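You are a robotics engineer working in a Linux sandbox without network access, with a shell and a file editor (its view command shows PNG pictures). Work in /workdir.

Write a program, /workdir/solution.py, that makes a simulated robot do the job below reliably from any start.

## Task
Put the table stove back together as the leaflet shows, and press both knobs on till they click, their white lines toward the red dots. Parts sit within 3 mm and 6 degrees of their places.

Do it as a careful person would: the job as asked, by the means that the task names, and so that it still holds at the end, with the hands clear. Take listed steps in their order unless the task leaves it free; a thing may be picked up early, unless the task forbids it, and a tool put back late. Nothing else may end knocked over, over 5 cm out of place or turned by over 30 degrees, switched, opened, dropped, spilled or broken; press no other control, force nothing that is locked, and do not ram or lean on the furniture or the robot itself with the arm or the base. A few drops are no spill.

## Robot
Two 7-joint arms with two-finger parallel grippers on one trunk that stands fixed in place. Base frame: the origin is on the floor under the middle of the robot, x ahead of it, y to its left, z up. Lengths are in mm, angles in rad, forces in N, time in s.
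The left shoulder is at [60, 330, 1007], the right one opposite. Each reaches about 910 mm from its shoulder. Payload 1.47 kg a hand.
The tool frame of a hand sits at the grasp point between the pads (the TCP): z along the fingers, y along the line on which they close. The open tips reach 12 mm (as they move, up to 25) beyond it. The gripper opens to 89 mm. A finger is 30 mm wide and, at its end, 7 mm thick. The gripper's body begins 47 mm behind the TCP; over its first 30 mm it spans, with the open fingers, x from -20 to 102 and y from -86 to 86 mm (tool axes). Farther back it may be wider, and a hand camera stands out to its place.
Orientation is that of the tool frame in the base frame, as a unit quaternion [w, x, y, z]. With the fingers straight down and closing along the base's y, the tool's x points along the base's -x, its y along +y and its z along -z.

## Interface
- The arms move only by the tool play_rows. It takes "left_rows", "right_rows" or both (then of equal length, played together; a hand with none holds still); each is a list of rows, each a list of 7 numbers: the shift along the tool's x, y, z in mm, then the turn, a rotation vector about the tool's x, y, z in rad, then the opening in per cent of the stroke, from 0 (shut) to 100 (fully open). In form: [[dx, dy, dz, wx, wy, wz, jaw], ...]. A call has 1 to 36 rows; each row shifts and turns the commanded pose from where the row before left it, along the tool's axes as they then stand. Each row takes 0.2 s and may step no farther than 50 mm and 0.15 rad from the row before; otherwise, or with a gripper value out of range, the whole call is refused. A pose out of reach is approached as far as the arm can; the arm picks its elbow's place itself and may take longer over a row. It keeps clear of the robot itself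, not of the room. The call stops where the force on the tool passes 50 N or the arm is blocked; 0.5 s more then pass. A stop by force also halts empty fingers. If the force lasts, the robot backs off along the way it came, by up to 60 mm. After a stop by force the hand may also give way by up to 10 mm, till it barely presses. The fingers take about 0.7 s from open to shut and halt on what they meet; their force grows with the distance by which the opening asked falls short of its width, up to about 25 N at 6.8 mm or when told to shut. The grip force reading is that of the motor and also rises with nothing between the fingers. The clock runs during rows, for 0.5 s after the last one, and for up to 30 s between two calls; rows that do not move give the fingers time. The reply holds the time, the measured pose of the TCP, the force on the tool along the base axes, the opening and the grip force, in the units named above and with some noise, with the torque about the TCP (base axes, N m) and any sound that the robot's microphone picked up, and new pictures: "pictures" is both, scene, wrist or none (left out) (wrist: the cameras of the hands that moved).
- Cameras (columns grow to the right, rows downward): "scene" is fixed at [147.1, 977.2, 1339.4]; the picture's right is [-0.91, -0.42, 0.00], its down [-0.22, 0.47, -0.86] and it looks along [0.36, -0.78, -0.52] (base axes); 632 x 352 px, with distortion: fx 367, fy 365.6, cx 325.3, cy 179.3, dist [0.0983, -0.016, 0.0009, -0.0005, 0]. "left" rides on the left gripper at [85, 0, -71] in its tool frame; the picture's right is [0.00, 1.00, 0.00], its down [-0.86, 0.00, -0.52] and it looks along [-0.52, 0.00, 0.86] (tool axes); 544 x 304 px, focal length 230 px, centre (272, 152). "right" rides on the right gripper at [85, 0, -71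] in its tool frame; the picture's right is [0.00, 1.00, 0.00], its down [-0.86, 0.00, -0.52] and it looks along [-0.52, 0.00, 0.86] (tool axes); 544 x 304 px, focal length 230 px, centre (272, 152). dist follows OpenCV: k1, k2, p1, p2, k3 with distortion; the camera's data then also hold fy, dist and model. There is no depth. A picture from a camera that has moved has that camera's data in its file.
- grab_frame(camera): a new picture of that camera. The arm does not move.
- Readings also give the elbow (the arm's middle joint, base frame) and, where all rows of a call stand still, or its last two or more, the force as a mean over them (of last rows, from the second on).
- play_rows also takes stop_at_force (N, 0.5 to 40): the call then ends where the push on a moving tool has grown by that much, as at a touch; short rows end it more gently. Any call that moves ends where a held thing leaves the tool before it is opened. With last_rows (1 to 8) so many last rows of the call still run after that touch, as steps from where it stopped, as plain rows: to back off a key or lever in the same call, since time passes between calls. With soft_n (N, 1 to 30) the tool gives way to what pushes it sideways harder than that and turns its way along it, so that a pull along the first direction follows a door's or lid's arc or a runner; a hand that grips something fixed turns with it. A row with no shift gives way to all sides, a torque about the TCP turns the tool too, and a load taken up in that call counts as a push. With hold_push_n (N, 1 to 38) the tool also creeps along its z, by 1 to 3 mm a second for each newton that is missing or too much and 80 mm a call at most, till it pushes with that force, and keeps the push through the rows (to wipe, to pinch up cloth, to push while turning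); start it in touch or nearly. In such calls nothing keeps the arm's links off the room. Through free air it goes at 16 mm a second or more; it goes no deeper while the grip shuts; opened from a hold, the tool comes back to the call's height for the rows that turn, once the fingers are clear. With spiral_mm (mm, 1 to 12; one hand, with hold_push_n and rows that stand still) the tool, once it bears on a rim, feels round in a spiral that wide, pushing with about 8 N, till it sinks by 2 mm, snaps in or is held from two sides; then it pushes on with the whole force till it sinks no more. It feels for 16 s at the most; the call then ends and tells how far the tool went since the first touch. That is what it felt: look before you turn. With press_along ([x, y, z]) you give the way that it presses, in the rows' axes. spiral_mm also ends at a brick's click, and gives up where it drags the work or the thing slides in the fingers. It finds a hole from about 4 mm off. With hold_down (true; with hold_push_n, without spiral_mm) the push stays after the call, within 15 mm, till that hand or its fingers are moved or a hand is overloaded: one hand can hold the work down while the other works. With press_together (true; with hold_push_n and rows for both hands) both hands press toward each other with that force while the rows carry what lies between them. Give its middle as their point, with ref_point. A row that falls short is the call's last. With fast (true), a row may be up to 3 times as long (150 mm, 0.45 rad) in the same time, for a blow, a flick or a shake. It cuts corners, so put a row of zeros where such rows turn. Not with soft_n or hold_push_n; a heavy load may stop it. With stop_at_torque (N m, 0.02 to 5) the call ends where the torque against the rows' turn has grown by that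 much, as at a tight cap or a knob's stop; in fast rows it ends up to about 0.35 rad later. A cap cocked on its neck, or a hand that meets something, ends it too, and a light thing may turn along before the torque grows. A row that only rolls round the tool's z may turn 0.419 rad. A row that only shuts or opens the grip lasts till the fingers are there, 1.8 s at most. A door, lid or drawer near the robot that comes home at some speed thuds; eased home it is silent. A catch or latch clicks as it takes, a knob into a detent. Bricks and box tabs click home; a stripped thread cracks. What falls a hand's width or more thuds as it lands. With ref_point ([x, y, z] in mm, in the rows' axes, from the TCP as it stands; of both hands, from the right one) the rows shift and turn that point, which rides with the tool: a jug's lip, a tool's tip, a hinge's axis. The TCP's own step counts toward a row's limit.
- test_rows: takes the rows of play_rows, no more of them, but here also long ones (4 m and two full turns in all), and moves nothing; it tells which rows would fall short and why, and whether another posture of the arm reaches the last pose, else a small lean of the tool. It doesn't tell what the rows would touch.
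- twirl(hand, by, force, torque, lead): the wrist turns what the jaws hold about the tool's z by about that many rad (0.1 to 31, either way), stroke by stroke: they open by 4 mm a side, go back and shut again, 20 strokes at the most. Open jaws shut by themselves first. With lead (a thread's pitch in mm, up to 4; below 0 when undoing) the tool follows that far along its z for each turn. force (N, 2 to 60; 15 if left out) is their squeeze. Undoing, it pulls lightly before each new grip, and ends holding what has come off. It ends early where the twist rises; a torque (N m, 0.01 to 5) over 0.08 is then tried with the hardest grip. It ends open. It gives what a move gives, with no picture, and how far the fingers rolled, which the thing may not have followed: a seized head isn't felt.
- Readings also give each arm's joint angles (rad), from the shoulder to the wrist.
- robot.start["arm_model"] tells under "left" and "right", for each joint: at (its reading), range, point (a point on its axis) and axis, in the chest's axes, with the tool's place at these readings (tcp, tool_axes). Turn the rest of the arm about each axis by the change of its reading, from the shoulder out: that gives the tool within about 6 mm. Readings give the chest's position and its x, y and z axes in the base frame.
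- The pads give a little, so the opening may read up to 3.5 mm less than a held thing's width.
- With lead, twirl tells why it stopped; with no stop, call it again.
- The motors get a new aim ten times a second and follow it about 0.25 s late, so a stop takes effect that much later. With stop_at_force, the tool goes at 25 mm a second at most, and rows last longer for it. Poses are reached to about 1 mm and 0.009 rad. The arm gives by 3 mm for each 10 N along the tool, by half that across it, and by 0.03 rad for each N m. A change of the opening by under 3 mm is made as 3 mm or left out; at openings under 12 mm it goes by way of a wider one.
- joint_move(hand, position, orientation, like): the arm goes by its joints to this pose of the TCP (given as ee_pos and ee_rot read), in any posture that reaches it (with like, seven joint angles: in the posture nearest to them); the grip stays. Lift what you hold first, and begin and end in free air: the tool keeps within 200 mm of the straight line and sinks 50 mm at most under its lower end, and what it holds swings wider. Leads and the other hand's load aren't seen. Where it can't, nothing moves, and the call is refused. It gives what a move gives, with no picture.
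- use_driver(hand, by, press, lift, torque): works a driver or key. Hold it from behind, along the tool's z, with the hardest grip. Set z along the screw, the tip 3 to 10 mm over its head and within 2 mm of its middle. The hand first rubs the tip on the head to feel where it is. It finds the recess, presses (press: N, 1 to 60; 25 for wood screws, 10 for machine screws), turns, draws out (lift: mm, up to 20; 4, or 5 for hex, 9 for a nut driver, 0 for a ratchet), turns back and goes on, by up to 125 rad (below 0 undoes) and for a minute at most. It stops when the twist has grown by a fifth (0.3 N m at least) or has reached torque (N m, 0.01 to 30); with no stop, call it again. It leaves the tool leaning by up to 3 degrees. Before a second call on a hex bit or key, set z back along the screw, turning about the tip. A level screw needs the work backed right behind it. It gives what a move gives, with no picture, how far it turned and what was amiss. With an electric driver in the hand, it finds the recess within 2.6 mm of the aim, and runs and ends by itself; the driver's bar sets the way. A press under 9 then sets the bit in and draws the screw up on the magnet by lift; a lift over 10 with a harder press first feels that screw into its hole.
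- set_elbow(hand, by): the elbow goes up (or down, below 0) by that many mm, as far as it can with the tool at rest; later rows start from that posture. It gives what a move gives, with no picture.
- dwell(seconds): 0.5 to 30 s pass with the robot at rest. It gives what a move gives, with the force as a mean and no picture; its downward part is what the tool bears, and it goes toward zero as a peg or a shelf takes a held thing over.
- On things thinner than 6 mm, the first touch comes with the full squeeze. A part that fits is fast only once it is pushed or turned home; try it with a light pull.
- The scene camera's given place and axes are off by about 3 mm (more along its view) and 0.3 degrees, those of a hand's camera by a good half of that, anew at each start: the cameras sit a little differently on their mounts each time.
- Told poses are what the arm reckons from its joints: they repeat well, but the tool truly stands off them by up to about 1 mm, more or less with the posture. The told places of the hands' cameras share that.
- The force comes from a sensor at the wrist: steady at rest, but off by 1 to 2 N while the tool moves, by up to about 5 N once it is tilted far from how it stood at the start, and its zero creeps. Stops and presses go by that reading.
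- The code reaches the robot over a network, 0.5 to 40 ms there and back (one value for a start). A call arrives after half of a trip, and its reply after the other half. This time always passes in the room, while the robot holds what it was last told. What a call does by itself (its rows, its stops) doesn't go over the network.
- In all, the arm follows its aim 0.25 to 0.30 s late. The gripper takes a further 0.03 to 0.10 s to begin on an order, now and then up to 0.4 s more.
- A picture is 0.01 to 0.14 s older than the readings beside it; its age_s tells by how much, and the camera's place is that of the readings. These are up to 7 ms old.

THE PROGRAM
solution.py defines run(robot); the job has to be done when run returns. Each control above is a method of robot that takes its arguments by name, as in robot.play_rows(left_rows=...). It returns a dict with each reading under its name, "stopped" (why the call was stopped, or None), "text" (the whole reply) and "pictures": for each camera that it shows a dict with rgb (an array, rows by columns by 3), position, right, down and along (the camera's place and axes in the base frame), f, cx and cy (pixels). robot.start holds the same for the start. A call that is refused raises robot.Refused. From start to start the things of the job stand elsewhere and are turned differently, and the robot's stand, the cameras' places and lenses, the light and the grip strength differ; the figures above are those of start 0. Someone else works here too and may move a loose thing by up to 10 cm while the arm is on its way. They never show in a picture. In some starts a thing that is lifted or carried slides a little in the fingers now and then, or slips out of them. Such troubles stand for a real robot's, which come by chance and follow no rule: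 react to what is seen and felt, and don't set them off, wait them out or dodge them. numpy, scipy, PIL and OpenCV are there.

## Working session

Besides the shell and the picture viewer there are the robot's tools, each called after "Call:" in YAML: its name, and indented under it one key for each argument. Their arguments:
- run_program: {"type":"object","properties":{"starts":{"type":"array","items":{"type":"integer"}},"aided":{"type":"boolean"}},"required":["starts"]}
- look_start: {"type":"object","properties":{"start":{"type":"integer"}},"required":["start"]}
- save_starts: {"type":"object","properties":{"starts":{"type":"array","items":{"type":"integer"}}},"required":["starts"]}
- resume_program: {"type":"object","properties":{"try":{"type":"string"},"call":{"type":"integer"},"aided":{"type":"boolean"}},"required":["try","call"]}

Start 0 reads:
time: 0.0
left_ee_pos: [412.8, 209.8, 1059.5]
left_ee_rot: [0.0, 0.0, 1.0, 0.0]
left_ft_force: [0.0, 0.0, 0.0]
left_torque: [0.0, 0.0, 0.0]
left_gripper_width: 88.7
left_gripper_force: 0.0
left_joint angles: [0.656, -0.377, -0.271, 2.135, -0.101, 1.372, -2.717]
left_elbow: [19.9, 377.9, 1298.1]
right_ee_pos: [352.0, -172.1, 1100.2]
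right_ee_rot: [0.001, 0.0, 1.0, 0.0]
right_ft_force: [0.0, 0.0, 0.0]
right_torque: [0.0, 0.0, 0.0]
right_gripper_width: 88.7
right_gripper_force: 0.1
right_joint angles: [1.101, -0.553, -0.431, 2.112, -0.223, 1.541, -2.407]
right_elbow: [27.9, -440.9, 1281.1]
chest position: [0.1, -0.1, 1007.1]
chest axes: [[1.0, 0.0, 0.0], [0.0, 1.0, 0.0], [0.0, 0.0, 1.0]]
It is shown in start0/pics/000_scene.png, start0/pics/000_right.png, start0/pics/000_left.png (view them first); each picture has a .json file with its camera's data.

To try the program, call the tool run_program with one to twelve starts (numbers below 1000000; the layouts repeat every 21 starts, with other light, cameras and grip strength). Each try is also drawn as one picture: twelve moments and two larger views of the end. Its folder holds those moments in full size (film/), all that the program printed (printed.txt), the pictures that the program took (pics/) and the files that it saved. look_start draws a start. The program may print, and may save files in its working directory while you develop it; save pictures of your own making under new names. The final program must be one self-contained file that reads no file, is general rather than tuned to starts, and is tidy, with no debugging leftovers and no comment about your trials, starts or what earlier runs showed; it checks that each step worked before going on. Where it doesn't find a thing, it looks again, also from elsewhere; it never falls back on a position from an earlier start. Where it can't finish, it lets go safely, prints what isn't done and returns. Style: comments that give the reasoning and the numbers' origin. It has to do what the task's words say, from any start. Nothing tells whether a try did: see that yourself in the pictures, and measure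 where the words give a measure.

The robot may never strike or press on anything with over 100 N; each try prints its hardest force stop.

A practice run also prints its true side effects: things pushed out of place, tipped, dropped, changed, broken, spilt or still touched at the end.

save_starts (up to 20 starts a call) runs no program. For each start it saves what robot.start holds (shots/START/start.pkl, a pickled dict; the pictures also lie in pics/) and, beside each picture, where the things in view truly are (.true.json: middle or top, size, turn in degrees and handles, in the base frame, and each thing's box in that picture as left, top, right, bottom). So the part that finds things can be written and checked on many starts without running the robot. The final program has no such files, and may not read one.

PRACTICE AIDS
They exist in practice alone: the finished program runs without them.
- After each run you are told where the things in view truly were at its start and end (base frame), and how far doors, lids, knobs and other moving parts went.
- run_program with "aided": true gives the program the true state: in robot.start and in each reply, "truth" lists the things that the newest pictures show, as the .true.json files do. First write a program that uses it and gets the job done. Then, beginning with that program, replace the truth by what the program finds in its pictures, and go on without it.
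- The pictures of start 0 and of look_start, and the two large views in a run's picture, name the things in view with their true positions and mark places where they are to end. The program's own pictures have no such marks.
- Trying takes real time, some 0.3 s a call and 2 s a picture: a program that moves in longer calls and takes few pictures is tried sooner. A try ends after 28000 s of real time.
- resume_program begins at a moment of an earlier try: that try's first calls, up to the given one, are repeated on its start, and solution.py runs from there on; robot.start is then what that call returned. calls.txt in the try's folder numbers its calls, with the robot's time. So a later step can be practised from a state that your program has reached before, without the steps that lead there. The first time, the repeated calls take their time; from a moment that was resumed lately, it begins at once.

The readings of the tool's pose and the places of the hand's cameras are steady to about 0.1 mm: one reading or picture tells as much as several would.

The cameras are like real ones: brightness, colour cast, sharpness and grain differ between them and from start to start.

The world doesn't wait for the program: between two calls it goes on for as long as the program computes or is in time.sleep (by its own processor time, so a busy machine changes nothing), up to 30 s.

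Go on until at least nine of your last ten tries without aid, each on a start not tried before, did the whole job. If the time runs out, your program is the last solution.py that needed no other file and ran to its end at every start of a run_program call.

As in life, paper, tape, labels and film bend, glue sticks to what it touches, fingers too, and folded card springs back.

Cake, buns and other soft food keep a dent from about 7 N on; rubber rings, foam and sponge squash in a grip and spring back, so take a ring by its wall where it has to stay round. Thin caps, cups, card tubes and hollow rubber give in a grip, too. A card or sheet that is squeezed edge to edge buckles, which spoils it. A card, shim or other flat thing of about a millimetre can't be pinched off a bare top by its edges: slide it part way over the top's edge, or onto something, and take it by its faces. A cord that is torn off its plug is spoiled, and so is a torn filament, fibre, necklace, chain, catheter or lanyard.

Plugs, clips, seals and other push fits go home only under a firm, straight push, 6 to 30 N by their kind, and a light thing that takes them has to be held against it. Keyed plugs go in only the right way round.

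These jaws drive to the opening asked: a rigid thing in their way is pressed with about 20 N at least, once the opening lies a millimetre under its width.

```bash
cd /workdir && ls -laR . | head -50 && cat start0/pics/*.json && nproc && free -g && python3 -c "import cv2, scipy, numpy; print(cv2.__version__, scipy.__version__, numpy.__version__)"
```

```text
.:
total 16
drwxr-xr-x  4 agent agent 4096 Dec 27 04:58 .
drwxr-xr-x 22 root  root  4096 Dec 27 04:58 ..
drwxr-xr-x  2 agent agent 4096 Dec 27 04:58 pics
drwxr-xr-x  3 agent agent 4096 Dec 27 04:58 start0

./pics:
total 8
drwxr-xr-x 2 agent agent 4096 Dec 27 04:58 .
drwxr-xr-x 4 agent agent 4096 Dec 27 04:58 ..

./start0:
total 12
drwxr-xr-x 3 agent agent 4096 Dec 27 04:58 .
drwxr-xr-x 4 agent agent 4096 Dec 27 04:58 ..
drwxr-xr-x 2 agent agent 4096 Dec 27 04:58 pics

./start0/pics:
total 784
drwxr-xr-x 2 agent agent   4096 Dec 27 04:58 .
drwxr-xr-x 3 agent agent   4096 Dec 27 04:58 ..
-rw-r--r-- 1 agent agent    195 Jan  1  1970 000_left.json
-rw-r--r-- 1 agent agent 257809 Jan  1  1970 000_left.png
-rw-r--r-- 1 agent agent    196 Jan  1  1970 000_right.json
-rw-r--r-- 1 agent agent 240825 Jan  1  1970 000_right.png
-rw-r--r-- 1 agent agent    273 Jan  1  1970 000_scene.json
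-rw-r--r-- 1 agent agent 281213 Jan  1  1970 000_scene.png
{"position": [327.9, 209.3, 1130.3], "right": [-0.0001, 1.0, -0.0009], "down": [0.8558, 0.0006, 0.5173], "along": [0.5173, -0.0007, -0.8558], "f": 229.5, "cx": 272.0, "cy": 152.0, "age_s": 0.029}{"position": [265.9, -172.8, 1169.8], "right": [0.0008, 1.0, -0.0011], "down": [0.8551, -0.0001, 0.5185], "along": [0.5185, -0.0014, -0.8551], "f": 229.5, "cx": 272.0, "cy": 152.0, "age_s": 0.037}{"position": [147.1, 977.2, 1339.4], "right": [-0.9055, -0.4243, 0.0], "down": [-0.2185, 0.4663, -0.8572], "along": [0.3637, -0.7762, -0.515], "f": 367.0, "cx": 325.3, "cy": 179.3, "fy": 365.6, "dist": [0.0983, -0.016, 0.0009, -0.0005, 0], "model": "radial", "age_s": 0.05}2
               total        used        free      shared  buff/cache   available
Mem:               3           0           3           0           0           3
Swap:              0           0           0
4.12.0 1.16.1 2.3.5
```

View /workdir/start0/pics/000_scene.png

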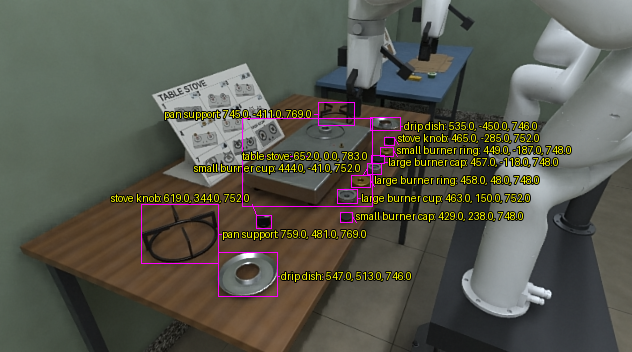

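View /workdir/start0/pics/000_right.png

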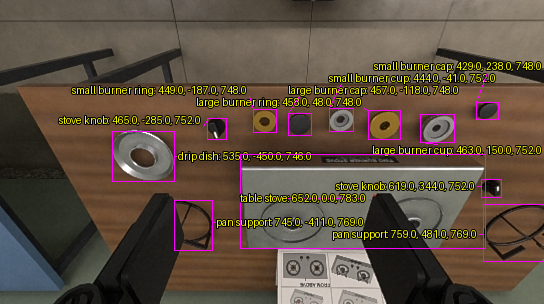

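View /workdir/start0/pics/000_left.png

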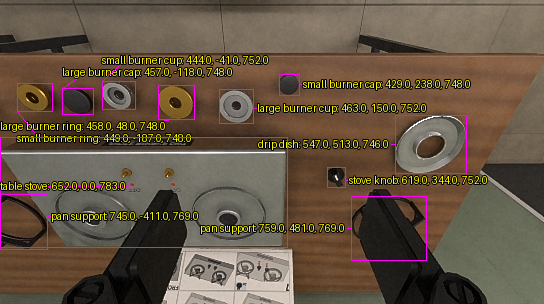

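Call:
save_starts:
  starts: [0,1,2,3,4,5,6,7,8,9]

```text
shots/0: start.pkl, pics/000_scene.true.json, pics/000_right.true.json, pics/000_left.true.json
shots/1: start.pkl, pics/000_scene.true.json, pics/000_right.true.json, pics/000_left.true.json
shots/2: start.pkl, pics/000_scene.true.json, pics/000_right.true.json, pics/000_left.true.json
shots/3: start.pkl, pics/000_scene.true.json, pics/000_right.true.json, pics/000_left.true.json
shots/4: start.pkl, pics/000_scene.true.json, pics/000_right.true.json, pics/000_left.true.json
shots/5: start.pkl, pics/000_scene.true.json, pics/000_right.true.json, pics/000_left.true.json
shots/6: start.pkl, pics/000_scene.true.json, pics/000_right.true.json, pics/000_left.true.json
shots/7: start.pkl, pics/000_scene.true.json, pics/000_right.true.json, pics/000_left.true.json
shots/8: start.pkl, pics/000_scene.true.json, pics/000_right.true.json, pics/000_left.true.json
shots/9: start.pkl, pics/000_scene.true.json, pics/000_right.true.json, pics/000_left.true.json
```

```bash
cd /workdir && ls shots/0 shots/0/pics && cat shots/0/pics/000_right.true.json && python3 -c "
import pickle
s=pickle.load(open('shots/0/start.pkl','rb'))
for k,v in s.items():
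    if k=='pictures':
        for c,p in v.items(): print(c,{a:(b if a!='rgb' else b.shape) for a,b in p.items()})
    else: print(k,v)
"
```

```text
shots/0:
pics
start.pkl

shots/0/pics:
000_left.json
000_left.png
000_left.true.json
000_right.json
000_right.png
000_right.true.json
000_scene.json
000_scene.png
000_scene.true.json
{"time_s": 0.0, "things": [{"name": "drip dish", "centre": [547.0, 513.0, 746.0], "size": [128.0, 128.0, 13.0], "yaw": -134.0, "tilt": 0, "foot_top_z": [740.0, 753.0]}, {"name": "large burner cup", "centre": [463.0, 150.0, 752.0], "size": [56.0, 56.0, 24.0], "yaw": -73.0, "tilt": 0, "foot_top_z": [740.0, 764.0], "box": [420, 114, 454, 142]}, {"name": "large burner ring", "centre": [458.0, 48.0, 748.0], "size": [58.0, 58.0, 16.0], "yaw": -122.0, "tilt": 0, "foot_top_z": [740.0, 756.0], "box": [368, 110, 400, 139]}, {"name": "large burner cap", "centre": [457.0, -118.0, 748.0], "size": [44.0, 44.0, 16.0], "yaw": -112.0, "tilt": 0, "foot_top_z": [740.0, 756.0], "box": [288, 113, 311, 135]}, {"name": "pan support", "centre": [759.0, 481.0, 769.0], "size": [156.0, 156.0, 58.0], "yaw": -78.0, "tilt": 0, "foot_top_z": [740.0, 798.0], "box": [483, 204, 544, 261]}, {"name": "drip dish", "centre": [535.0, -450.0, 746.0], "size": [128.0, 128.0, 13.0], "yaw": -34.0, "tilt": 0, "foot_top_z": [740.0, 753.0], "box": [112, 131, 174, 181]}, {"name": "small burner cup", "centre": [444.0, -41.0, 752.0], "size": [44.0, 44.0, 24.0], "yaw": -112.0, "tilt": 0, "foot_top_z": [740.0, 764.0], "box": [329, 108, 353, 131]}, {"name": "small burner ring", "centre": [449.0, -187.0, 748.0], "size": [46.0, 46.0, 16.0], "yaw": -86.0, "tilt": 0, "foot_top_z": [740.0, 756.0], "box": [253, 109, 276, 132]}, {"name": "small burner cap", "centre": [429.0, 238.0, 748.0], "size": [32.0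, 32.0, 16.0], "yaw": -72.0, "tilt": 0, "foot_top_z": [740.0, 756.0], "box": [476, 102, 498, 119]}, {"name": "pan support", "centre": [745.0, -411.0, 769.0], "size": [156.0, 156.0, 58.0], "yaw": 17.0, "tilt": 0, "foot_top_z": [740.0, 798.0], "box": [174, 200, 212, 250]}, {"name": "stove knob", "centre": [619.0, 344.0, 752.0], "size": [36.0, 36.0, 24.0], "yaw": 118.0, "tilt": 0, "foot_top_z": [740.0, 764.0], "box": [481, 179, 501, 197]}, {"name": "stove knob", "centre": [465.0, -285.0, 752.0], "size": [36.0, 36.0, 24.0], "yaw": -77.0, "tilt": 0, "foot_top_z": [740.0, 764.0], "box": [207, 118, 226, 139]}, {"name": "table stove", "centre": [652.0, 0.0, 783.0], "size": [470.0, 267.0, 86.0], "yaw": -90.0, "tilt": 0, "foot_top_z": [740.0, 826.0], "box": [240, 154, 485, 248]}]}stopped None
text time: 0.0
left_ee_pos: [412.8, 209.8, 1059.5]
left_ee_rot: [0.0, 0.0, 1.0, 0.0]
left_ft_force: [0.0, 0.0, 0.0]
left_torque: [0.0, 0.0, 0.0]
left_gripper_width: 88.7
left_gripper_force: 0.0
left_joint angles: [0.656, -0.377, -0.271, 2.135, -0.101, 1.372, -2.717]
left_elbow: [19.9, 377.9, 1298.1]
right_ee_pos: [352.0, -172.1, 1100.2]
right_ee_rot: [0.001, 0.0, 1.0, 0.0]
right_ft_force: [0.0, 0.0, 0.0]
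right_torque: [0.0, 0.0, 0.0]
right_gripper_width: 88.7
right_gripper_force: 0.1
right_joint angles: [1.101, -0.553, -0.431, 2.112, -0.223, 1.541, -2.407]
right_elbow: [27.9, -440.9, 1281.1]
chest position: [0.1, -0.1, 1007.1]
chest axes: [[1.0, 0.0, 0.0], [0.0, 1.0, 0.0], [0.0, 0.0, 1.0]]
time 0.0
left_ee_pos [412.8, 209.8, 1059.5]
left_ee_rot [0.0, 0.0, 1.0, 0.0]
left_ft_force [0.0, 0.0, 0.0]
left_torque [0.0, 0.0, 0.0]
left_gripper_width 88.7
left_gripper_force 0.0
left_joint angles [0.656, -0.377, -0.271, 2.135, -0.101, 1.372, -2.717]
left_elbow [19.9, 377.9, 1298.1]
right_ee_pos [352.0, -172.1, 1100.2]
right_ee_rot [0.001, 0.0, 1.0, 0.0]
right_ft_force [0.0, 0.0, 0.0]
right_torque [0.0, 0.0, 0.0]
right_gripper_width 88.7
right_gripper_force 0.1
right_joint angles [1.101, -0.553, -0.431, 2.112, -0.223, 1.541, -2.407]
right_elbow [27.9, -440.9, 1281.1]
chest position [0.1, -0.1, 1007.1]
chest axes [[1.0, 0.0, 0.0], [0.0, 1.0, 0.0], [0.0, 0.0, 1.0]]
scene {'position': array([ 147.1,  977.2, 1339.4]), 'right': array([-0.9055, -0.4243,  0.    ]), 'down': array([-0.2185,  0.4663, -0.8572]), 'along': array([ 0.3637, -0.7762, -0.515 ]), 'f': 367.0, 'cx': 325.3, 'cy': 179.3, 'fy': 365.6, 'dist': array([ 0.0983, -0.016 ,  0.0009, -0.0005,  0.    ]), 'model': 'radial', 'age_s': 0.05, 'rgb': (352, 632, 3)}
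right {'position': array([ 265.9, -172.8, 1169.8]), 'right': array([ 8.0e-04,  1.0e+00, -1.1e-03]), 'down': array([ 8.551e-01, -1.000e-04,  5.185e-01]), 'along': array([ 0.5185, -0.0014, -0.8551]), 'f': 229.5, 'cx': 272.0, 'cy': 152.0, 'age_s': 0.037, 'rgb': (304, 544, 3)}
left {'position': array([ 327.9,  209.3, 1130.3]), 'right': array([-1.e-04,  1.e+00, -9.e-04]), 'down': array([8.558e-01, 6.000e-04, 5.173e-01]), 'along': array([ 5.173e-01, -7.000e-04, -8.558e-01]), 'f': 229.5, 'cx': 272.0, 'cy': 152.0, 'age_s': 0.029, 'rgb': (304, 544, 3)}
arm_model {'left': {'at': [0.65624, -0.37751, -0.27088, 2.13506, -0.10071, 1.372, -2.7173], 'range': [[-3.05433, 3.05433], [-2.02458, 2.05949], [-3.05433, 3.05433], [-0.05236, 3.15905], [-3.05433, 3.05433], [-1.65806, 3.10669], [-3.05433, 3.05433]], 'point': [[60.0, 330.0, 0.0], [60.0, 330.0, 0.0], [-25.6, 395.9, 272.4], [20.3, 378.3, 291.0], [343.5, 241.2, 299.1], [343.5, 241.2, 299.1], [412.8, 210.0, 202.2]], 'axis': [[0.0, 0.0, -1.0], [0.6101, 0.7923, 0.0], [0.292, -0.2249, -0.9296], [0.3908, 0.9152, -0.0986], [-0.8938, 0.4029, 0.1971], [0.4109, 0.9117, -0.0001], [-0.0003, 0.0002, 1.0]], 'slides': [False, False, False, False, False, False, False], 'tcp': [412.8, 209.9, 52.4], 'tool_axes': [[-1.0, -0.0007, -0.0003], [-0.0007, 1.0, -0.0002], [0.0003, -0.0002, -1.0]]}, 'right': {'at': [1.102, -0.55379, -0.43179, 2.11167, -0.22375, 1.54165, -2.40646], 'range': [[-3.05433, 3.05433], [-2.02458, 2.05949], [-3.05433, 3.05433], [-0.05236, 3.15905], [-3.05433, 3.05433], [-1.65806, 3.10669], [-3.05433, 3.05433]], 'point': [[60.0, -330.0, 0.0], [60.0, -330.0, 0.0], [-9.6, -467.5, 249.2], [28.3, -441.2, 274.3], [295.4, -222.9, 340.1], [295.4, -222.9, 340.1], [351.9, -172.0, 243.1]], 'axis': [[0.0, 0.0, 1.0], [-0.8921, 0.4518, 0.0], [-0.2376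, -0.4691, 0.8506], [-0.6494, 0.7279, 0.2201], [0.7416, 0.6702, -0.0286], [-0.6705, 0.7419, -0.0017], [0.0016, -0.0009, -1.0]], 'slides': [False, False, False, False, False, False, False], 'tcp': [352.1, -172.1, 93.3], 'tool_axes': [[-1.0, 0.0002, -0.0016], [0.0002, 1.0, -0.0009], [0.0016, -0.0009, -1.0]]}}
```

Call:
save_starts:
  starts: [10,11,12,13,14,15,16,17,18,19,20]

```text
shots/10: start.pkl, pics/000_scene.true.json, pics/000_right.true.json, pics/000_left.true.json
shots/11: start.pkl, pics/000_scene.true.json, pics/000_right.true.json, pics/000_left.true.json
shots/12: start.pkl, pics/000_scene.true.json, pics/000_right.true.json, pics/000_left.true.json
shots/13: start.pkl, pics/000_scene.true.json, pics/000_right.true.json, pics/000_left.true.json
shots/14: start.pkl, pics/000_scene.true.json, pics/000_right.true.json, pics/000_left.true.json
shots/15: start.pkl, pics/000_scene.true.json, pics/000_right.true.json, pics/000_left.true.json
shots/16: start.pkl, pics/000_scene.true.json, pics/000_right.true.json, pics/000_left.true.json
shots/17: start.pkl, pics/000_scene.true.json, pics/000_right.true.json, pics/000_left.true.json
shots/18: start.pkl, pics/000_scene.true.json, pics/000_right.true.json, pics/000_left.true.json
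shots/19: start.pkl, pics/000_scene.true.json, pics/000_right.true.json, pics/000_left.true.json
shots/20: start.pkl, pics/000_scene.true.json, pics/000_right.true.json, pics/000_left.true.json
```

```bash
cd /workdir && mkdir -p dev view && cat > dev/tab.py <<'E'
import json,glob
for s in range(21):
    T={}
    for c in ['scene','left','right']:
        d=json.load(open(f'shots/{s}/pics/000_{c}.true.json'))
        for t in d['things']:
            T[(t['name'],tuple(t['centre']))]=t
    print('--',s)
    print('; '.join(f"{t['name'].replace('burner ','')} {[int(x) for x in t['centre']]} y{int(t['yaw'])}"+(f" T{t['tilt']}" if t['tilt'] else '')+(f" {t['size']}" if s<3 or 'table' in t['name'] else '') for t in sorted(T.values(),key=lambda t:t['name'])))
E
python3 dev/tab.py
python3 - <<'E'
import cv2,numpy as np
ims=[cv2.imread(f'/workdir/shots/0/pics/000_{c}.png') for c in ['scene','left','right']]
cv2.imwrite('/workdir/view/a.png',cv2.resize(ims[0][40:310,120:420],None,fx=4,fy=4,interpolation=cv2.INTER_CUBIC))
E
```

```text
-- 0
drip dish [547, 513, 746] y-134 [128.0, 128.0, 13.0]; drip dish [535, -450, 746] y-34 [128.0, 128.0, 13.0]; large cap [457, -118, 748] y-112 [44.0, 44.0, 16.0]; large cup [463, 150, 752] y-73 [56.0, 56.0, 24.0]; large ring [458, 48, 748] y-122 [58.0, 58.0, 16.0]; pan support [759, 481, 769] y-78 [156.0, 156.0, 58.0]; pan support [745, -411, 769] y17 [156.0, 156.0, 58.0]; small cap [429, 238, 748] y-72 [32.0, 32.0, 16.0]; small cup [444, -41, 752] y-112 [44.0, 44.0, 24.0]; small ring [449, -187, 748] y-86 [46.0, 46.0, 16.0]; stove knob [619, 344, 752] y118 [36.0, 36.0, 24.0]; stove knob [465, -285, 752] y-77 [36.0, 36.0, 24.0]; table stove [652, 0, 783] y-90 [470.0, 267.0, 86.0]
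-- 1
drip dish [532, 384, 746] y39 [128.0, 128.0, 13.0]; drip dish [524, -468, 746] y-96 [128.0, 128.0, 13.0]; large cap [513, -155, 748] y156 [44.0, 44.0, 16.0]; large cup [500, 146, 752] y-82 [56.0, 56.0, 24.0]; large ring [493, 45, 748] y-89 [58.0, 58.0, 16.0]; pan support [740, 417, 769] y158 [156.0, 156.0, 58.0]; pan support [781, -483, 769] y-138 [156.0, 156.0, 58.0]; small cap [500, -21, 748] y-68 [32.0, 32.0, 16.0]; small cup [521, -83, 752] y-90 [44.0, 44.0, 24.0]; small ring [514, -244, 748] y-98 [46.0, 46.0, 16.0]; stove knob [609, 226, 752] y111 [36.0, 36.0, 24.0]; stove knob [477, -321, 752] y79 [36.0, 36.0, 24.0]; table stove [701, -50, 783] y-90 [470.0, 267.0, 86.0]
-- 2
drip dish [477, 312, 746] y-98 [128.0, 128.0, 13.0]; drip dish [540, -529, 746] y171 [128.0, 128.0, 13.0]; large cap [448, -283, 748] y-152 [44.0, 44.0, 16.0]; large cup [471, 87, 752] y-88 [56.0, 56.0, 24.0]; large ring [447, -1, 748] y-176 [58.0, 58.0, 16.0]; pan support [684, 351, 769] y51 [156.0, 156.0, 58.0]; pan support [773, -486, 769] y-143 [156.0, 156.0, 58.0]; small cap [705, 187, 748] y-171 [32.0, 32.0, 16.0]; small cup [472, -202, 752] y-12 [44.0, 44.0, 24.0]; small ring [434, -77, 748] y-98 [46.0, 46.0, 16.0]; stove knob [573, 204, 752] y-82 [36.0, 36.0, 24.0]; stove knob [501, -390, 752] y-73 [36.0, 36.0, 24.0]; table stove [652, -100, 783] y-90 [470.0, 267.0, 86.0]
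-- 3
drip dish [546, 436, 746] y-138; drip dish [552, -416, 746] y-81; large cap [524, -153, 748] y-79; large cup [595, 244, 752] y90; large ring [498, 61, 748] y-94; pan support [770, 329, 769] y-126; pan support [839, -406, 769] y-11; small cap [464, -167, 748] y177; small cup [527, -75, 752] y-82; small ring [480, -236, 748] y-99; stove knob [497, 246, 752] y-49; stove knob [526, -298, 752] y-179; table stove [701, -50, 783] y-90 [470.0, 267.0, 86.0]
-- 4
drip dish [591, 287, 746] y42; drip dish [585, -544, 746] y-83; large cap [507, -300, 748] y13; large cup [485, 104, 752] y115; large ring [514, -50, 748] y-88; pan support [805, 255, 769] y-149; pan support [809, -533, 769] y-56; small cap [531, -128, 748] y-93; small cup [510, -186, 752] y-82; small ring [493, -385, 748] y115; stove knob [568, 128, 752] y-85; stove knob [664, -428, 752] y79; table stove [701, -150, 783] y-90 [470.0, 267.0, 86.0]
-- 5
drip dish [496, 361, 746] y-90; drip dish [509, -535, 746] y-8; large cap [472, -213, 748] y22; large cup [463, 141, 752] y-100; large ring [464, 50, 748] y-100; pan support [751, 327, 769] y16; pan support [704, -460, 769] y69; small cap [423, -40, 748] y80; small cup [459, -104, 752] y-82; small ring [529, -332, 748] y-71; stove knob [446, 252, 752] y106; stove knob [452, -287, 752] y-180; table stove [651, -50, 783] y-90 [470.0, 267.0, 86.0]
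-- 6
drip dish [464, 349, 746] y-9; drip dish [461, -520, 746] y44; large cap [439, -242, 748] y-160; large cup [458, 118, 752] y-86; large ring [437, -19, 748] y-179; pan support [680, 250, 769] y-78; pan support [895, -395, 769] y9; small cap [440, -92, 748] y161; small cup [457, -153, 752] y-88; small ring [432, -321, 748] y-104; stove knob [515, 186, 752] y166; stove knob [646, -372, 752] y-176; table stove [651, -100, 783] y-90 [470.0, 267.0, 86.0]
-- 7
drip dish [508, 383, 746] y-16; drip dish [616, -369, 746] y-170; large cap [517, -116, 748] y-87; large cup [512, 169, 752] y1; large ring [506, 92, 748] y-87; pan support [734, 396, 769] y158; pan support [820, -369, 769] y-119; small cap [482, 12, 748] y-97; small cup [488, -50, 752] y108; small ring [521, -207, 748] y-88; stove knob [485, 246, 752] y133; stove knob [492, -294, 752] y2; table stove [701, 0, 783] y-90 [470.0, 267.0, 86.0]
-- 8
drip dish [567, 354, 746] y-2; drip dish [489, -489, 746] y-12; large cap [470, -161, 748] y33; large cup [443, 132, 752] y-82; large ring [464, 48, 748] y-168; pan support [829, 348, 769] y-90; pan support [686, -491, 769] y74; small cap [432, -28, 748] y-22; small cup [451, -94, 752] y-92; small ring [478, -247, 748] y-92; stove knob [459, 284, 752] y-58; stove knob [433, -356, 752] y108; table stove [651, -50, 783] y-90 [470.0, 267.0, 86.0]
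-- 9
drip dish [460, 424, 746] y-82; drip dish [507, -531, 746] y-10; large cap [444, -217, 748] y-107; large cup [594, 399, 752] y143; large ring [441, 84, 748] y-78; pan support [808, 295, 769] y-91; pan support [748, -469, 769] y-40; small cap [435, 9, 748] y-90; small cup [416, -94, 752] y-94; small ring [561, -354, 748] y89; stove knob [499, 285, 752] y-136; stove knob [466, -307, 752] y-77; table stove [651, -50, 783] y-90 [470.0, 267.0, 86.0]
-- 10
drip dish [540, 313, 746] y-51; drip dish [510, -642, 746] y-69; large cap [456, -291, 748] y-87; large cup [465, 91, 752] y-92; large ring [467, -47, 748] y-87; pan support [771, 286, 769] y68; pan support [720, -586, 769] y-7; small cap [444, -119, 748] y114; small cup [440, -199, 752] y24; small ring [445, -370, 748] y-99; stove knob [681, 126, 752] y168; stove knob [544, -444, 752] y-82; table stove [651, -150, 783] y-90 [470.0, 267.0, 86.0]
-- 11
drip dish [565, 316, 746] y107; drip dish [476, -540, 746] y-93; large cap [455, -393, 748] y-141; large cup [457, 135, 752] y-90; large ring [453, 52, 748] y-103; pan support [839, 379, 769] y124; pan support [651, -468, 769] y95; small cap [481, -34, 748] y1; small cup [465, -98, 752] y-41; small ring [422, -264, 748] y148; stove knob [421, 266, 752] y-150; stove knob [577, -324, 752] y23; table stove [651, -50, 783] y-90 [470.0, 267.0, 86.0]
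-- 12
drip dish [588, 303, 746] y-56; drip dish [513, -587, 746] y39; large cap [490, -232, 748] y-90; large cup [503, 62, 752] y-86; large ring [510, -25, 748] y163; pan support [811, 260, 769] y-82; pan support [733, -584, 769] y49; small cap [618, -430, 748] y-126; small cup [512, -141, 752] y108; small ring [495, -302, 748] y-94; stove knob [486, 139, 752] y-168; stove knob [520, -373, 752] y-84; table stove [701, -100, 783] y-90 [470.0, 267.0, 86.0]
-- 13
drip dish [487, 465, 746] y51; drip dish [487, -485, 746] y165; large cap [458, -178, 748] y-76; large cup [443, 139, 752] y120; large ring [458, 45, 748] y-97; pan support [707, 363, 769] y-58; pan support [680, -439, 769] y-166; small cap [473, -23, 748] y177; small cup [462, -105, 752] y170; small ring [471, -336, 748] y-105; stove knob [460, 263, 752] y-129; stove knob [436, -267, 752] y-77; table stove [651, -50, 783] y-90 [470.0, 267.0, 86.0]
-- 14
drip dish [576, 460, 746] y152; drip dish [534, -407, 746] y-82; large cap [523, -111, 748] y-104; large cup [468, 154, 752] y-92; large ring [511, 65, 748] y-74; pan support [829, 381, 769] y51; pan support [724, -441, 769] y-9; small cap [532, 165, 748] y163; small cup [488, -12, 752] y-100; small ring [520, -186, 748] y-81; stove knob [529, 238, 752] y155; stove knob [498, -294, 752] y73; table stove [701, 0, 783] y-90 [470.0, 267.0, 86.0]
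-- 15
drip dish [526, 496, 746] y-145; drip dish [477, -351, 746] y92; large cap [451, -75, 748] y-70; large cup [472, 240, 752] y-91; large ring [453, 156, 748] y-83; pan support [770, 481, 769] y-94; pan support [716, -378, 769] y14; small cap [445, 333, 748] y65; small cup [427, 0, 752] y-95; small ring [431, -153, 748] y-90; stove knob [580, 346, 752] y50; stove knob [436, -221, 752] y-59; table stove [652, 50, 783] y-90 [470.0, 267.0, 86.0]
-- 16
drip dish [557, 435, 746] y-155; drip dish [548, -362, 746] y-85; large cap [527, -82, 748] y-79; large cup [518, 247, 752] y-99; large ring [491, 152, 748] y-96; pan support [833, 509, 769] y-135; pan support [744, -410, 769] y-78; small cap [485, 84, 748] y8; small cup [501, 17, 752] y-98; small ring [485, -186, 748] y-58; stove knob [691, 352, 752] y-135; stove knob [584, -233, 752] y-63; table stove [702, 50, 783] y-90 [470.0, 267.0, 86.0]
-- 17
drip dish [530, 374, 746] y-158; drip dish [572, -455, 746] y-111; large cap [439, -347, 748] y0; large cup [432, 177, 752] y-85; large ring [467, 102, 748] y179; pan support [781, 419, 769] y-148; pan support [829, -345, 769] y0; small cap [422, 32, 748] y-4; small cup [472, -39, 752] y3; small ring [437, -123, 748] y-91; stove knob [426, 248, 752] y177; stove knob [531, -301, 752] y-96; table stove [651, 0, 783] y-90 [470.0, 267.0, 86.0]
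-- 18
drip dish [550, 385, 746] y36; drip dish [589, -541, 746] y-89; large cap [527, -203, 748] y172; large cup [502, 156, 752] y168; large ring [499, 67, 748] y178; pan support [779, 379, 769] y7; pan support [777, -398, 769] y-180; small cap [499, -1, 748] y48; small cup [516, -96, 752] y130; small ring [477, -293, 748] y-176; stove knob [594, 245, 752] y-54; stove knob [551, -416, 752] y53; table stove [701, -50, 783] y-90 [470.0, 267.0, 86.0]
-- 19
drip dish [541, 289, 746] y-2; drip dish [541, -562, 746] y47; large cap [495, -266, 748] y-100; large cup [488, 34, 752] y-82; large ring [512, -69, 748] y-94; pan support [781, 267, 769] y-157; pan support [803, -465, 769] y92; small cap [469, 152, 748] y96; small cup [514, -146, 752] y-92; small ring [601, -395, 748] y-73; stove knob [579, 174, 752] y113; stove knob [489, -352, 752] y56; table stove [702, -100, 783] y-90 [470.0, 267.0, 86.0]
-- 20
drip dish [541, 360, 746] y152; drip dish [568, -384, 746] y-88; large cap [455, -86, 748] y-96; large cup [446, 196, 752] y-92; large ring [468, 106, 748] y-87; pan support [803, 401, 769] y-20; pan support [790, -353, 769] y164; small cap [415, -7, 748] y-116; small cup [475, 6, 752] y90; small ring [437, -190, 748] y7; stove knob [414, 281, 752] y-122; stove knob [432, -296, 752] y-75; table stove [651, 0, 783] y-90 [470.0, 267.0, 86.0]
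```

View /workdir/view/a.png

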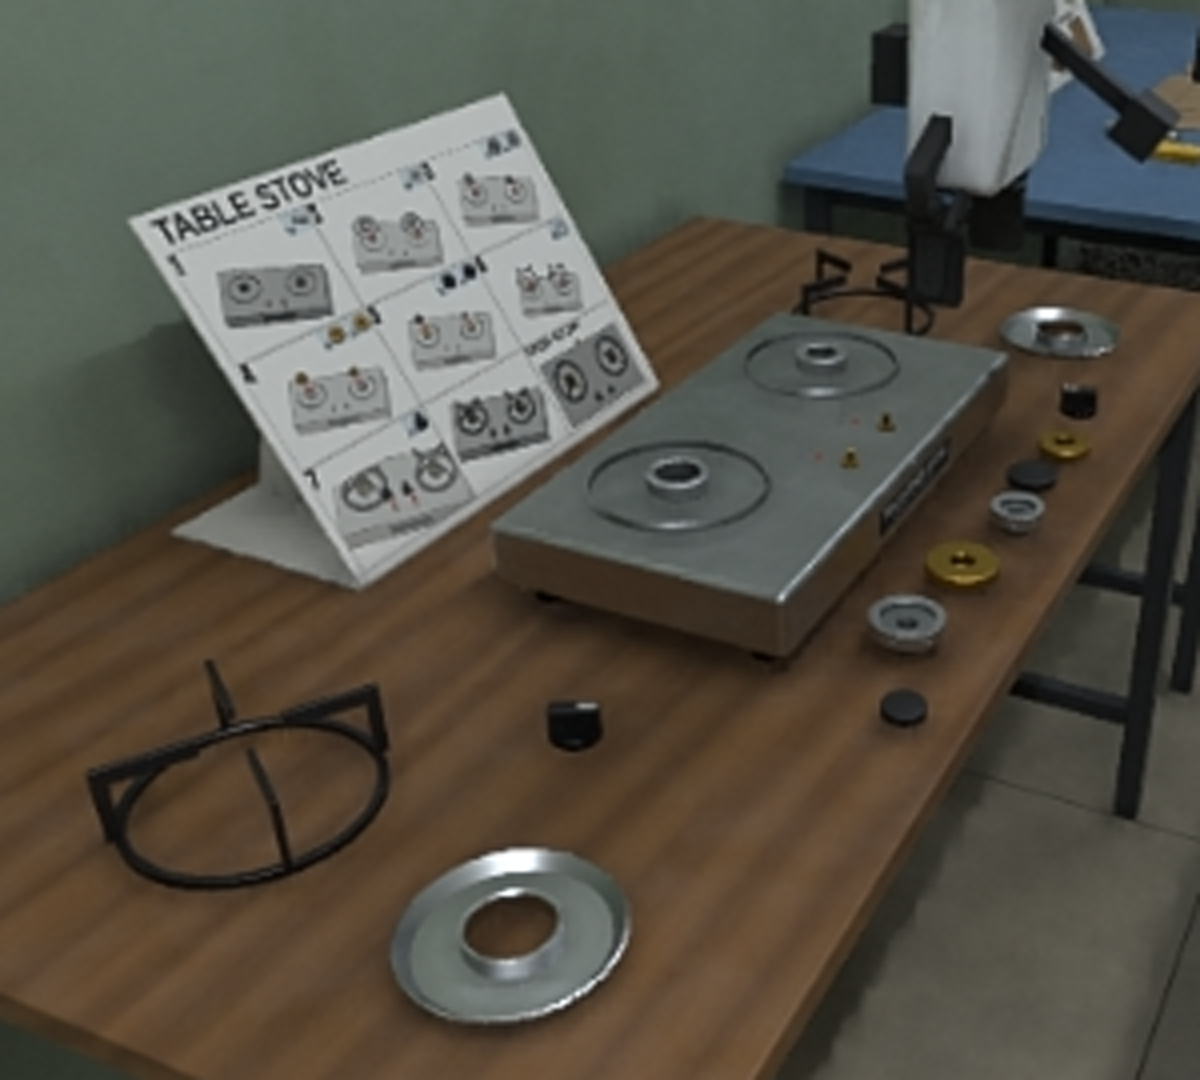

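```bash
cd /workdir && python3 - <<'E'
import pickle,cv2,numpy as np
s=pickle.load(open('shots/0/start.pkl','rb'))
def ray(c,u,v):
    p=s['pictures'][c] if 'pictures' in s else s[c]
    K=np.array([[p['f'],0,p['cx']],[0,p.get('fy',p['f']),p['cy']],[0,0,1]])
    x,y=cv2.undistortPoints(np.array([[[u,v]]],float),K,np.array(p.get('dist',np.zeros(5))))[0,0]
    return p['position'],p['right']*x+p['down']*y+p['along']
def onz(c,u,v,z):
    o,d=ray(c,u,v);return o+d*(z-o[2])/d[2]
f=lambda u,v:(120+u/4,40+v/4)
a=onz('scene',*f(362,587),740);b=onz('scene',*f(660,385),740);print(a,b)
for (u,v),y in (((130,218),a[1]),((503,93),b[1])):
    o,d=ray('scene',*f(u,v));print(o+d*(y-o[1])/d[1])
print(s.keys())
ims=[]
for i in (1,2,3,4,5,6):
    ims.append(cv2.imread(f'shots/{i}/pics/000_scene.png'))
cv2.imwrite('view/a.png',np.vstack([np.hstack(ims[i:i+2]) for i in (0,2,4)]))
E
```

```text
[867.64980507 261.60886195 740.        ] [ 853.947241   -157.84830247  740.        ]
[1010.8169335   261.60886195 1005.24943917]
[1001.21665774 -157.84830247 1003.07191969]
dict_keys(['stopped', 'text', 'time', 'left_ee_pos', 'left_ee_rot', 'left_ft_force', 'left_torque', 'left_gripper_width', 'left_gripper_force', 'left_joint angles', 'left_elbow', 'right_ee_pos', 'right_ee_rot', 'right_ft_force', 'right_torque', 'right_gripper_width', 'right_gripper_force', 'right_joint angles', 'right_elbow', 'chest position', 'chest axes', 'pictures', 'arm_model'])
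```

View /workdir/view/a.png

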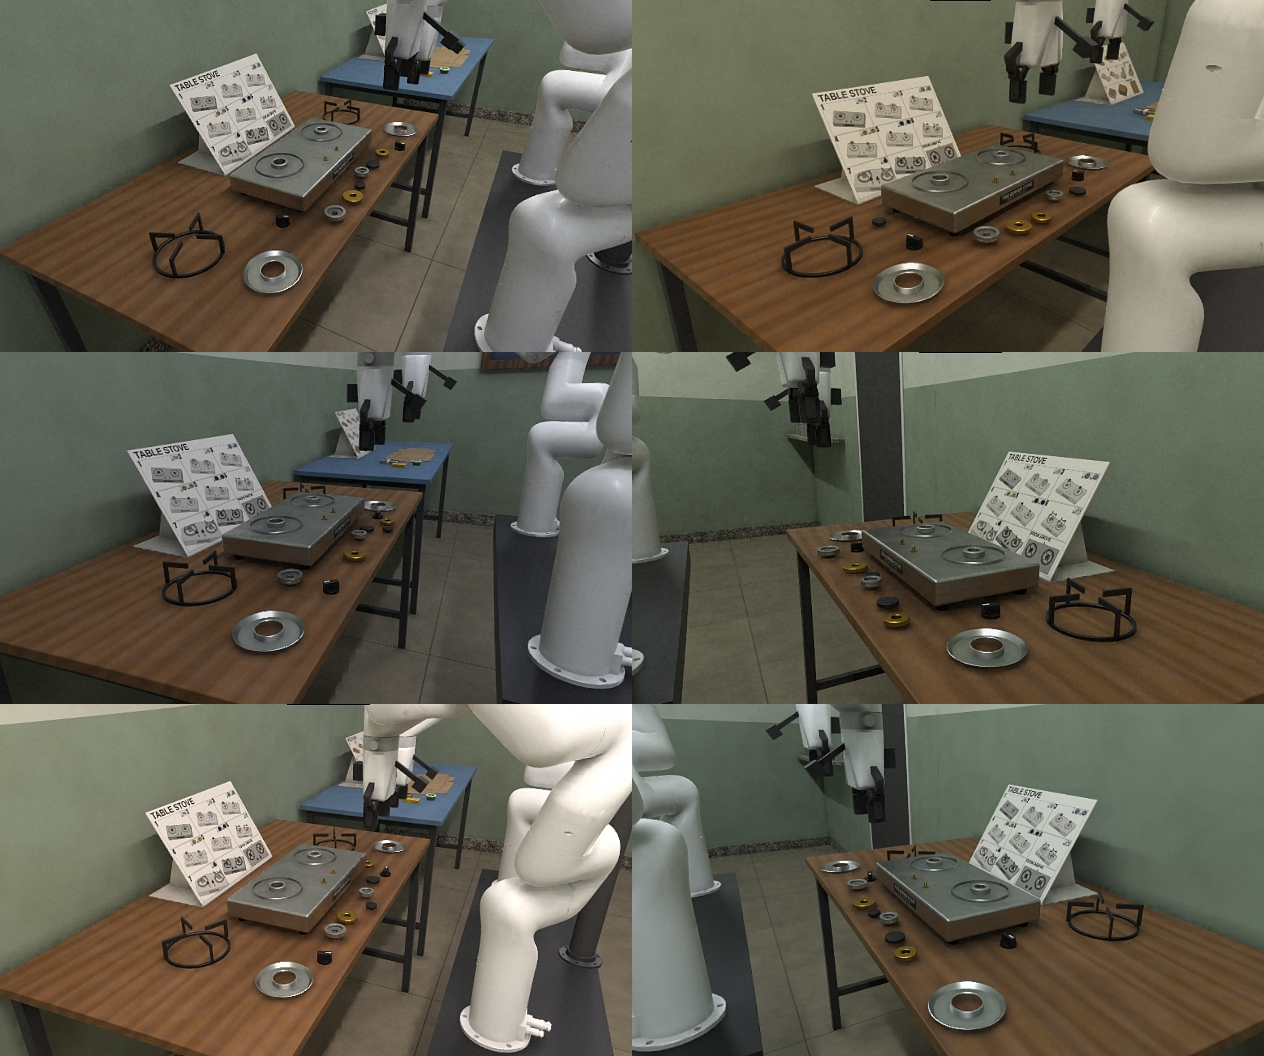

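```bash
cd /workdir && cat > dev/xlib.py <<'E'
import numpy as np, cv2, pickle
from scipy.spatial.transform import Rotation as Rot
DOWN=np.array([[-1.,0,0],[0,1,0],[0,0,-1]])
def Rz(a): return Rot.from_rotvec([0,0,np.radians(a)]).as_matrix()
def Ry(a): return Rot.from_rotvec([0,np.radians(a),0]).as_matrix()
def Rx(a): return Rot.from_rotvec([np.radians(a),0,0]).as_matrix()
def q2R(q): return Rot.from_quat([q[1],q[2],q[3],q[0]]).as_matrix()
class X:
    def __init__(s,robot):
        s.r=robot; s.last=dict(robot.start); s.jaw={h:min(100,s.last[h+'_gripper_width']/0.887) for h in('left','right')}; s.shots=[]
    def pose(s,h): return np.array(s.last[h+'_ee_pos'],float),q2R(s.last[h+'_ee_rot'])
    def rows(s,h,p,R,step=40,jaw=None,n=None):
        p0,R0=s.pose(h); p=np.array(p,float)
        if jaw is not None: s.jaw[h]=jaw
        w=Rot.from_matrix(R0.T@R).as_rotvec()
        n=n or max(1,int(np.ceil(np.linalg.norm(p-p0)/step)),int(np.ceil(np.linalg.norm(w)/0.14)))
        out=[]
        for i in range(n):
            Ri=R0@Rot.from_rotvec(w*i/n).as_matrix()
            out.append([*map(float,Ri.T@(p-p0)/n),*map(float,w/n),float(s.jaw[h])])
        return out
    def play(s,h,rows,say=True,**k):
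        r=s.r.play_rows(**{h+'_rows':rows},**k); s.last.update(r)
        if say: print(h,'t',r['time'],'pos',r[h+'_ee_pos'],'rot',r[h+'_ee_rot'],'F',r[h+'_ft_force'],'T',r[h+'_torque'],'w',r[h+'_gripper_width'],r[h+'_gripper_force'],'stop',r['stopped'])
        return r
    def go(s,h,p,R,step=40,jaw=None,n=None,**k):
        rows=s.rows(h,p,R,step,jaw,n)
        while len(rows)>36:
            s.play(h,rows[:36],**k); rows=rows[36:]
        return s.play(h,rows,**k)
    def grip(s,h,jaw,**k):
        s.jaw[h]=jaw
        return s.play(h,[[0,0,0,0,0,0,jaw]],**k)
    def shot(s,h,tag=''):
        r=s.r.grab_frame(camera=h); p=r['pictures'][h]
        s.shots.append(dict(tag=tag,hand=h,pic=p,truth=r.get('truth'),read={k:v for k,v in s.last.items() if k not in('pictures','text','truth','arm_model')}))
        return r
    def look(s,h,target,dist,tilt,yaw=0,tag='',roll=0):
        # camera's axis through target; tilt = angle of the axis from vertical
        R=Rz(yaw)@Ry(-(tilt-31.15))@DOWN
        al=R@np.array([-0.5173,0,0.8558])
        cam=np.array(target,float)-al*dist
        s.go(h,cam-R@np.array([85,0,-71.]),R)
        return s.shot(h,tag)
    def save(s,name='shots.pkl'): pickle.dump(s.shots,open(name,'wb'))
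E
cat > dev/e1.py <<'E'
def run(robot):
    x=X(robot)
    x.go('right',[352,-330,1100],DOWN)
    b=np.array([860,52,740.]); up=np.array([0.48,0,0.877])
    r=x.look('left',b+up*190,330,61,tag='all'); print(r['text']); print(r.keys())
    for v in (290,200,110):
        for y in (140,0,-140):
            x.look('left',b+up*v+[0,y,0],165 if v>150 else 185,61 if v>150 else 50,tag='leaf')
    print(x.last['text'])
    x.go('left',[500,200,1050],DOWN)
    x.save()
E
cat dev/xlib.py dev/e1.py > solution.py
```

```text
(no output)
```

Call:
run_program:
  starts: [0]
  aided: true

```text
start 0: the program ran to its end; ended at 14 s after 22 calls; force stops 0; side effects: none; picture: runs/003_start0/film.png
truly, at the start (base frame, mm): drip dish middle [547.0, 513.0, 746.0], turned -134.0 degrees; large burner cup middle [463.0, 150.0, 752.0], turned -73.0 degrees; large burner ring middle [458.0, 48.0, 748.0], turned -122.0 degrees; large burner cap middle [457.0, -118.0, 748.0], turned -112.0 degrees; pan support middle [759.0, 481.0, 769.0], turned -78.0 degrees; drip dish middle [535.0, -450.0, 746.0], turned -34.0 degrees; small burner cup middle [444.0, -41.0, 752.0], turned -112.0 degrees; small burner ring middle [449.0, -187.0, 748.0], turned -86.0 degrees; small burner cap middle [429.0, 238.0, 748.0], turned -72.0 degrees; pan support middle [745.0, -411.0, 769.0], turned 17.0 degrees; stove knob middle [619.0, 344.0, 752.0], turned 118.0 degrees; stove knob middle [465.0, -285.0, 752.0], turned -77.0 degrees; table stove middle [652.0, 0.0, 783.0], turned -90.0 degrees
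truly, at the end (base frame, mm): drip dish middle [547.0, 513.0, 746.0], turned -134.0 degrees; large burner cup middle [463.0, 150.0, 752.0], turned -73.0 degrees; large burner ring middle [458.0, 48.0, 748.0], turned -122.0 degrees; large burner cap middle [457.0, -118.0, 748.0], turned -112.0 degrees; pan support middle [759.0, 481.0, 769.0], turned -78.0 degrees; drip dish middle [535.0, -450.0, 746.0], turned -34.0 degrees; small burner cup middle [444.0, -41.0, 752.0], turned -112.0 degrees; small burner ring middle [449.0, -187.0, 748.0], turned -86.0 degrees; small burner cap middle [429.0, 238.0, 748.0], turned -72.0 degrees; pan support middle [745.0, -411.0, 769.0], turned 17.0 degrees; stove knob middle [619.0, 344.0, 752.0], turned 118.0 degrees; stove knob middle [465.0, -285.0, 752.0], turned -77.0 degrees; table stove middle [652.0, 0.0, 783.0], turned -90.0 degrees
, 0.001] F [-0.1, 0.2, 0.1] T [-0.03, -0.01, 0.0] w 88.7 0.2 stop None
left t 3.9 pos [771.9, 52.2, 1048.8] rot [0.257, 0.0, 0.966, 0.002] F [0.7, -0.1, 1.3] T [0.01, 0.17, 0.01] w 88.7 0.0 stop None
taken
dict_keys(['stopped', 'text', 'taken', 'truth', 'pictures'])
left t 5.0 pos [814.2, 84.2, 1048.5] rot [0.258, 0.0, 0.966, 0.001] F [1.0, 0.1, 0.2] T [-0.02, 0.15, -0.01] w 88.7 0.1 stop None
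left t 5.8 pos [814.0, 83.9, 1047.9] rot [0.257, 0.0, 0.966, 0.001] F [0.4, 0.5, 0.1] T [-0.07, 0.06, -0.03] w 88.7 0.1 stop None
left t 6.5 pos [814.2, 83.2, 1047.7] rot [0.258, 0.001, 0.966, 0.001] F [0.4, 0.6, 0.1] T [-0.08, 0.07, -0.03] w 88.7 0.0 stop None
left t 7.4 pos [819.9, 91.3, 1041.7] rot [0.258, -0.001, 0.966, -0.001] F [0.3, 0.1, 0.4] T [-0.02, 0.07, -0.01] w 88.7 0.0 stop None
left t 8.2 pos [820.7, 91.4, 1040.3] rot [0.259, -0.001, 0.966, -0.001] F [0.5, 0.2, 0.4] T [-0.02, 0.1, -0.01] w 88.7 0.1 stop None
left t 8.9 pos [820.3, 89.7, 1039.4] rot [0.259, -0.001, 0.966, -0.001] F [0.5, 0.4, 0.2] T [-0.05, 0.09, -0.03] w 88.7 0.1 stop None
left t 9.8 pos [823.9, 98.9, 1029.1] rot [0.252, -0.001, 0.968, -0.003] F [0.7, 0.5, 0.1] T [-0.07, 0.1, -0.04] w 88.7 0.0 stop None
left t 10.5 pos [824.5, 97.9, 1026.5] rot [0.251, -0.001, 0.968, -0.003] F [0.2, 0.3, 0.2] T [-0.04, 0.04, -0.02] w 88.7 0.0 stop None
left t 11.3 pos [824.3, 95.6, 1024.3] rot [0.251, -0.001, 0.968, -0.004] F [0.3, 0.5, 0.4] T [-0.07, 0.07, -0.04] w 88.7 0.0 stop None
time: 11.3
left_ee_pos: [824.3, 95.6, 1024.3]
left_ee_rot: [0.251, -0.001, 0.968, -0.004]
left_ft_force: [0.3, 0.5, 0.4]
left_torque: [-0.07, 0.07, -0.04]
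left_gripper_width: 88.7
left_gripper_force: 0.0
left_joint angles: [0.379, 1.077, -0.178, 0.417, 0.003, 1.169, -2.808]
left_elbow: [326.0, 234.0, 1100.0]
left hand out of reach, approached as far as the arm can: row 1 (row 1: the arm is stretched; short by 34.0 mm and 0.035 rad)
right_ee_pos: [351.8, -329.9, 1100.9]
right_ee_rot: [0.001, 0.0, 1.0, -0.001]
right_ft_force: [0.0, 0.2, 0.0]
right_torque: [-0.02, 0.0, 0.0]
right_gripper_width: 88.7
right_gripper_force: 0.0
right_joint angles: [0.944, -0.813, -0.567, 2.185, -0.405, 1.676, -2.655]
right_elbow: [-24.0, -493.9, 1240.1]
left joints allow a turn about the tool's z of: [0.175, -5.934]
chest position: [0.1, -0.1, 1007.1]
chest axes: [[1.0, 0.0, 0.0], [0.0, 1.0, 0.0], [0.0, 0.0, 1.0]]
left t 14.0 pos [499.6, 200.7, 1051.4] rot [0.0, 0.003, 1.0, -0.001] F [-0.4, 0.2, 0.4] T [-0.03, -0.05, -0.01] w 88.7 0.0 stop None
```

```bash
cd /workdir && ls -R runs/003_start0 | head -60; cat runs/003_start0/calls.txt | cut -c1-200 | head; python3 - <<'E'
import pickle,cv2,numpy as np
S=pickle.load(open('runs/003_start0/shots.pkl','rb')) if __import__('os').path.exists('runs/003_start0/shots.pkl') else None
im=S[-1]['pic']['rgb'][::-1,::-1,::-1]
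cv2.imwrite('view/a.png',cv2.resize(im,None,fx=3,fy=3,interpolation=cv2.INTER_CUBIC))
E
```

```text
runs/003_start0:
calls.txt
film
film.png
pics
printed.txt
shots.pkl
solution.py

runs/003_start0/film:
00_0s.png
01_0s.png
02_5s.png
03_5s.png
04_5s.png
05_5s.png
06_11s.png
07_11s.png
08_11s.png
09_11s.png
10_14s.png
11_14s.png

runs/003_start0/pics:
000_left.json
000_left.png
000_right.json
000_right.png
000_scene.json
000_scene.png
003_left.json
003_left.png
006_left.json
006_left.png
008_left.json
008_left.png
010_left.json
010_left.png
012_left.json
012_left.png
014_left.json
014_left.png
016_left.json
016_left.png
018_left.json
018_left.png
021_left.json
021_left.png
023_left.json
023_left.png
1 1.4 s play_rows
2 3.9 s play_rows
3 3.9 s grab_frame
4 5.0 s play_rows
5 5.0 s grab_frame
6 5.8 s play_rows
7 5.8 s grab_frame
8 6.5 s play_rows
9 6.5 s grab_frame
10 7.4 s play_rows
```

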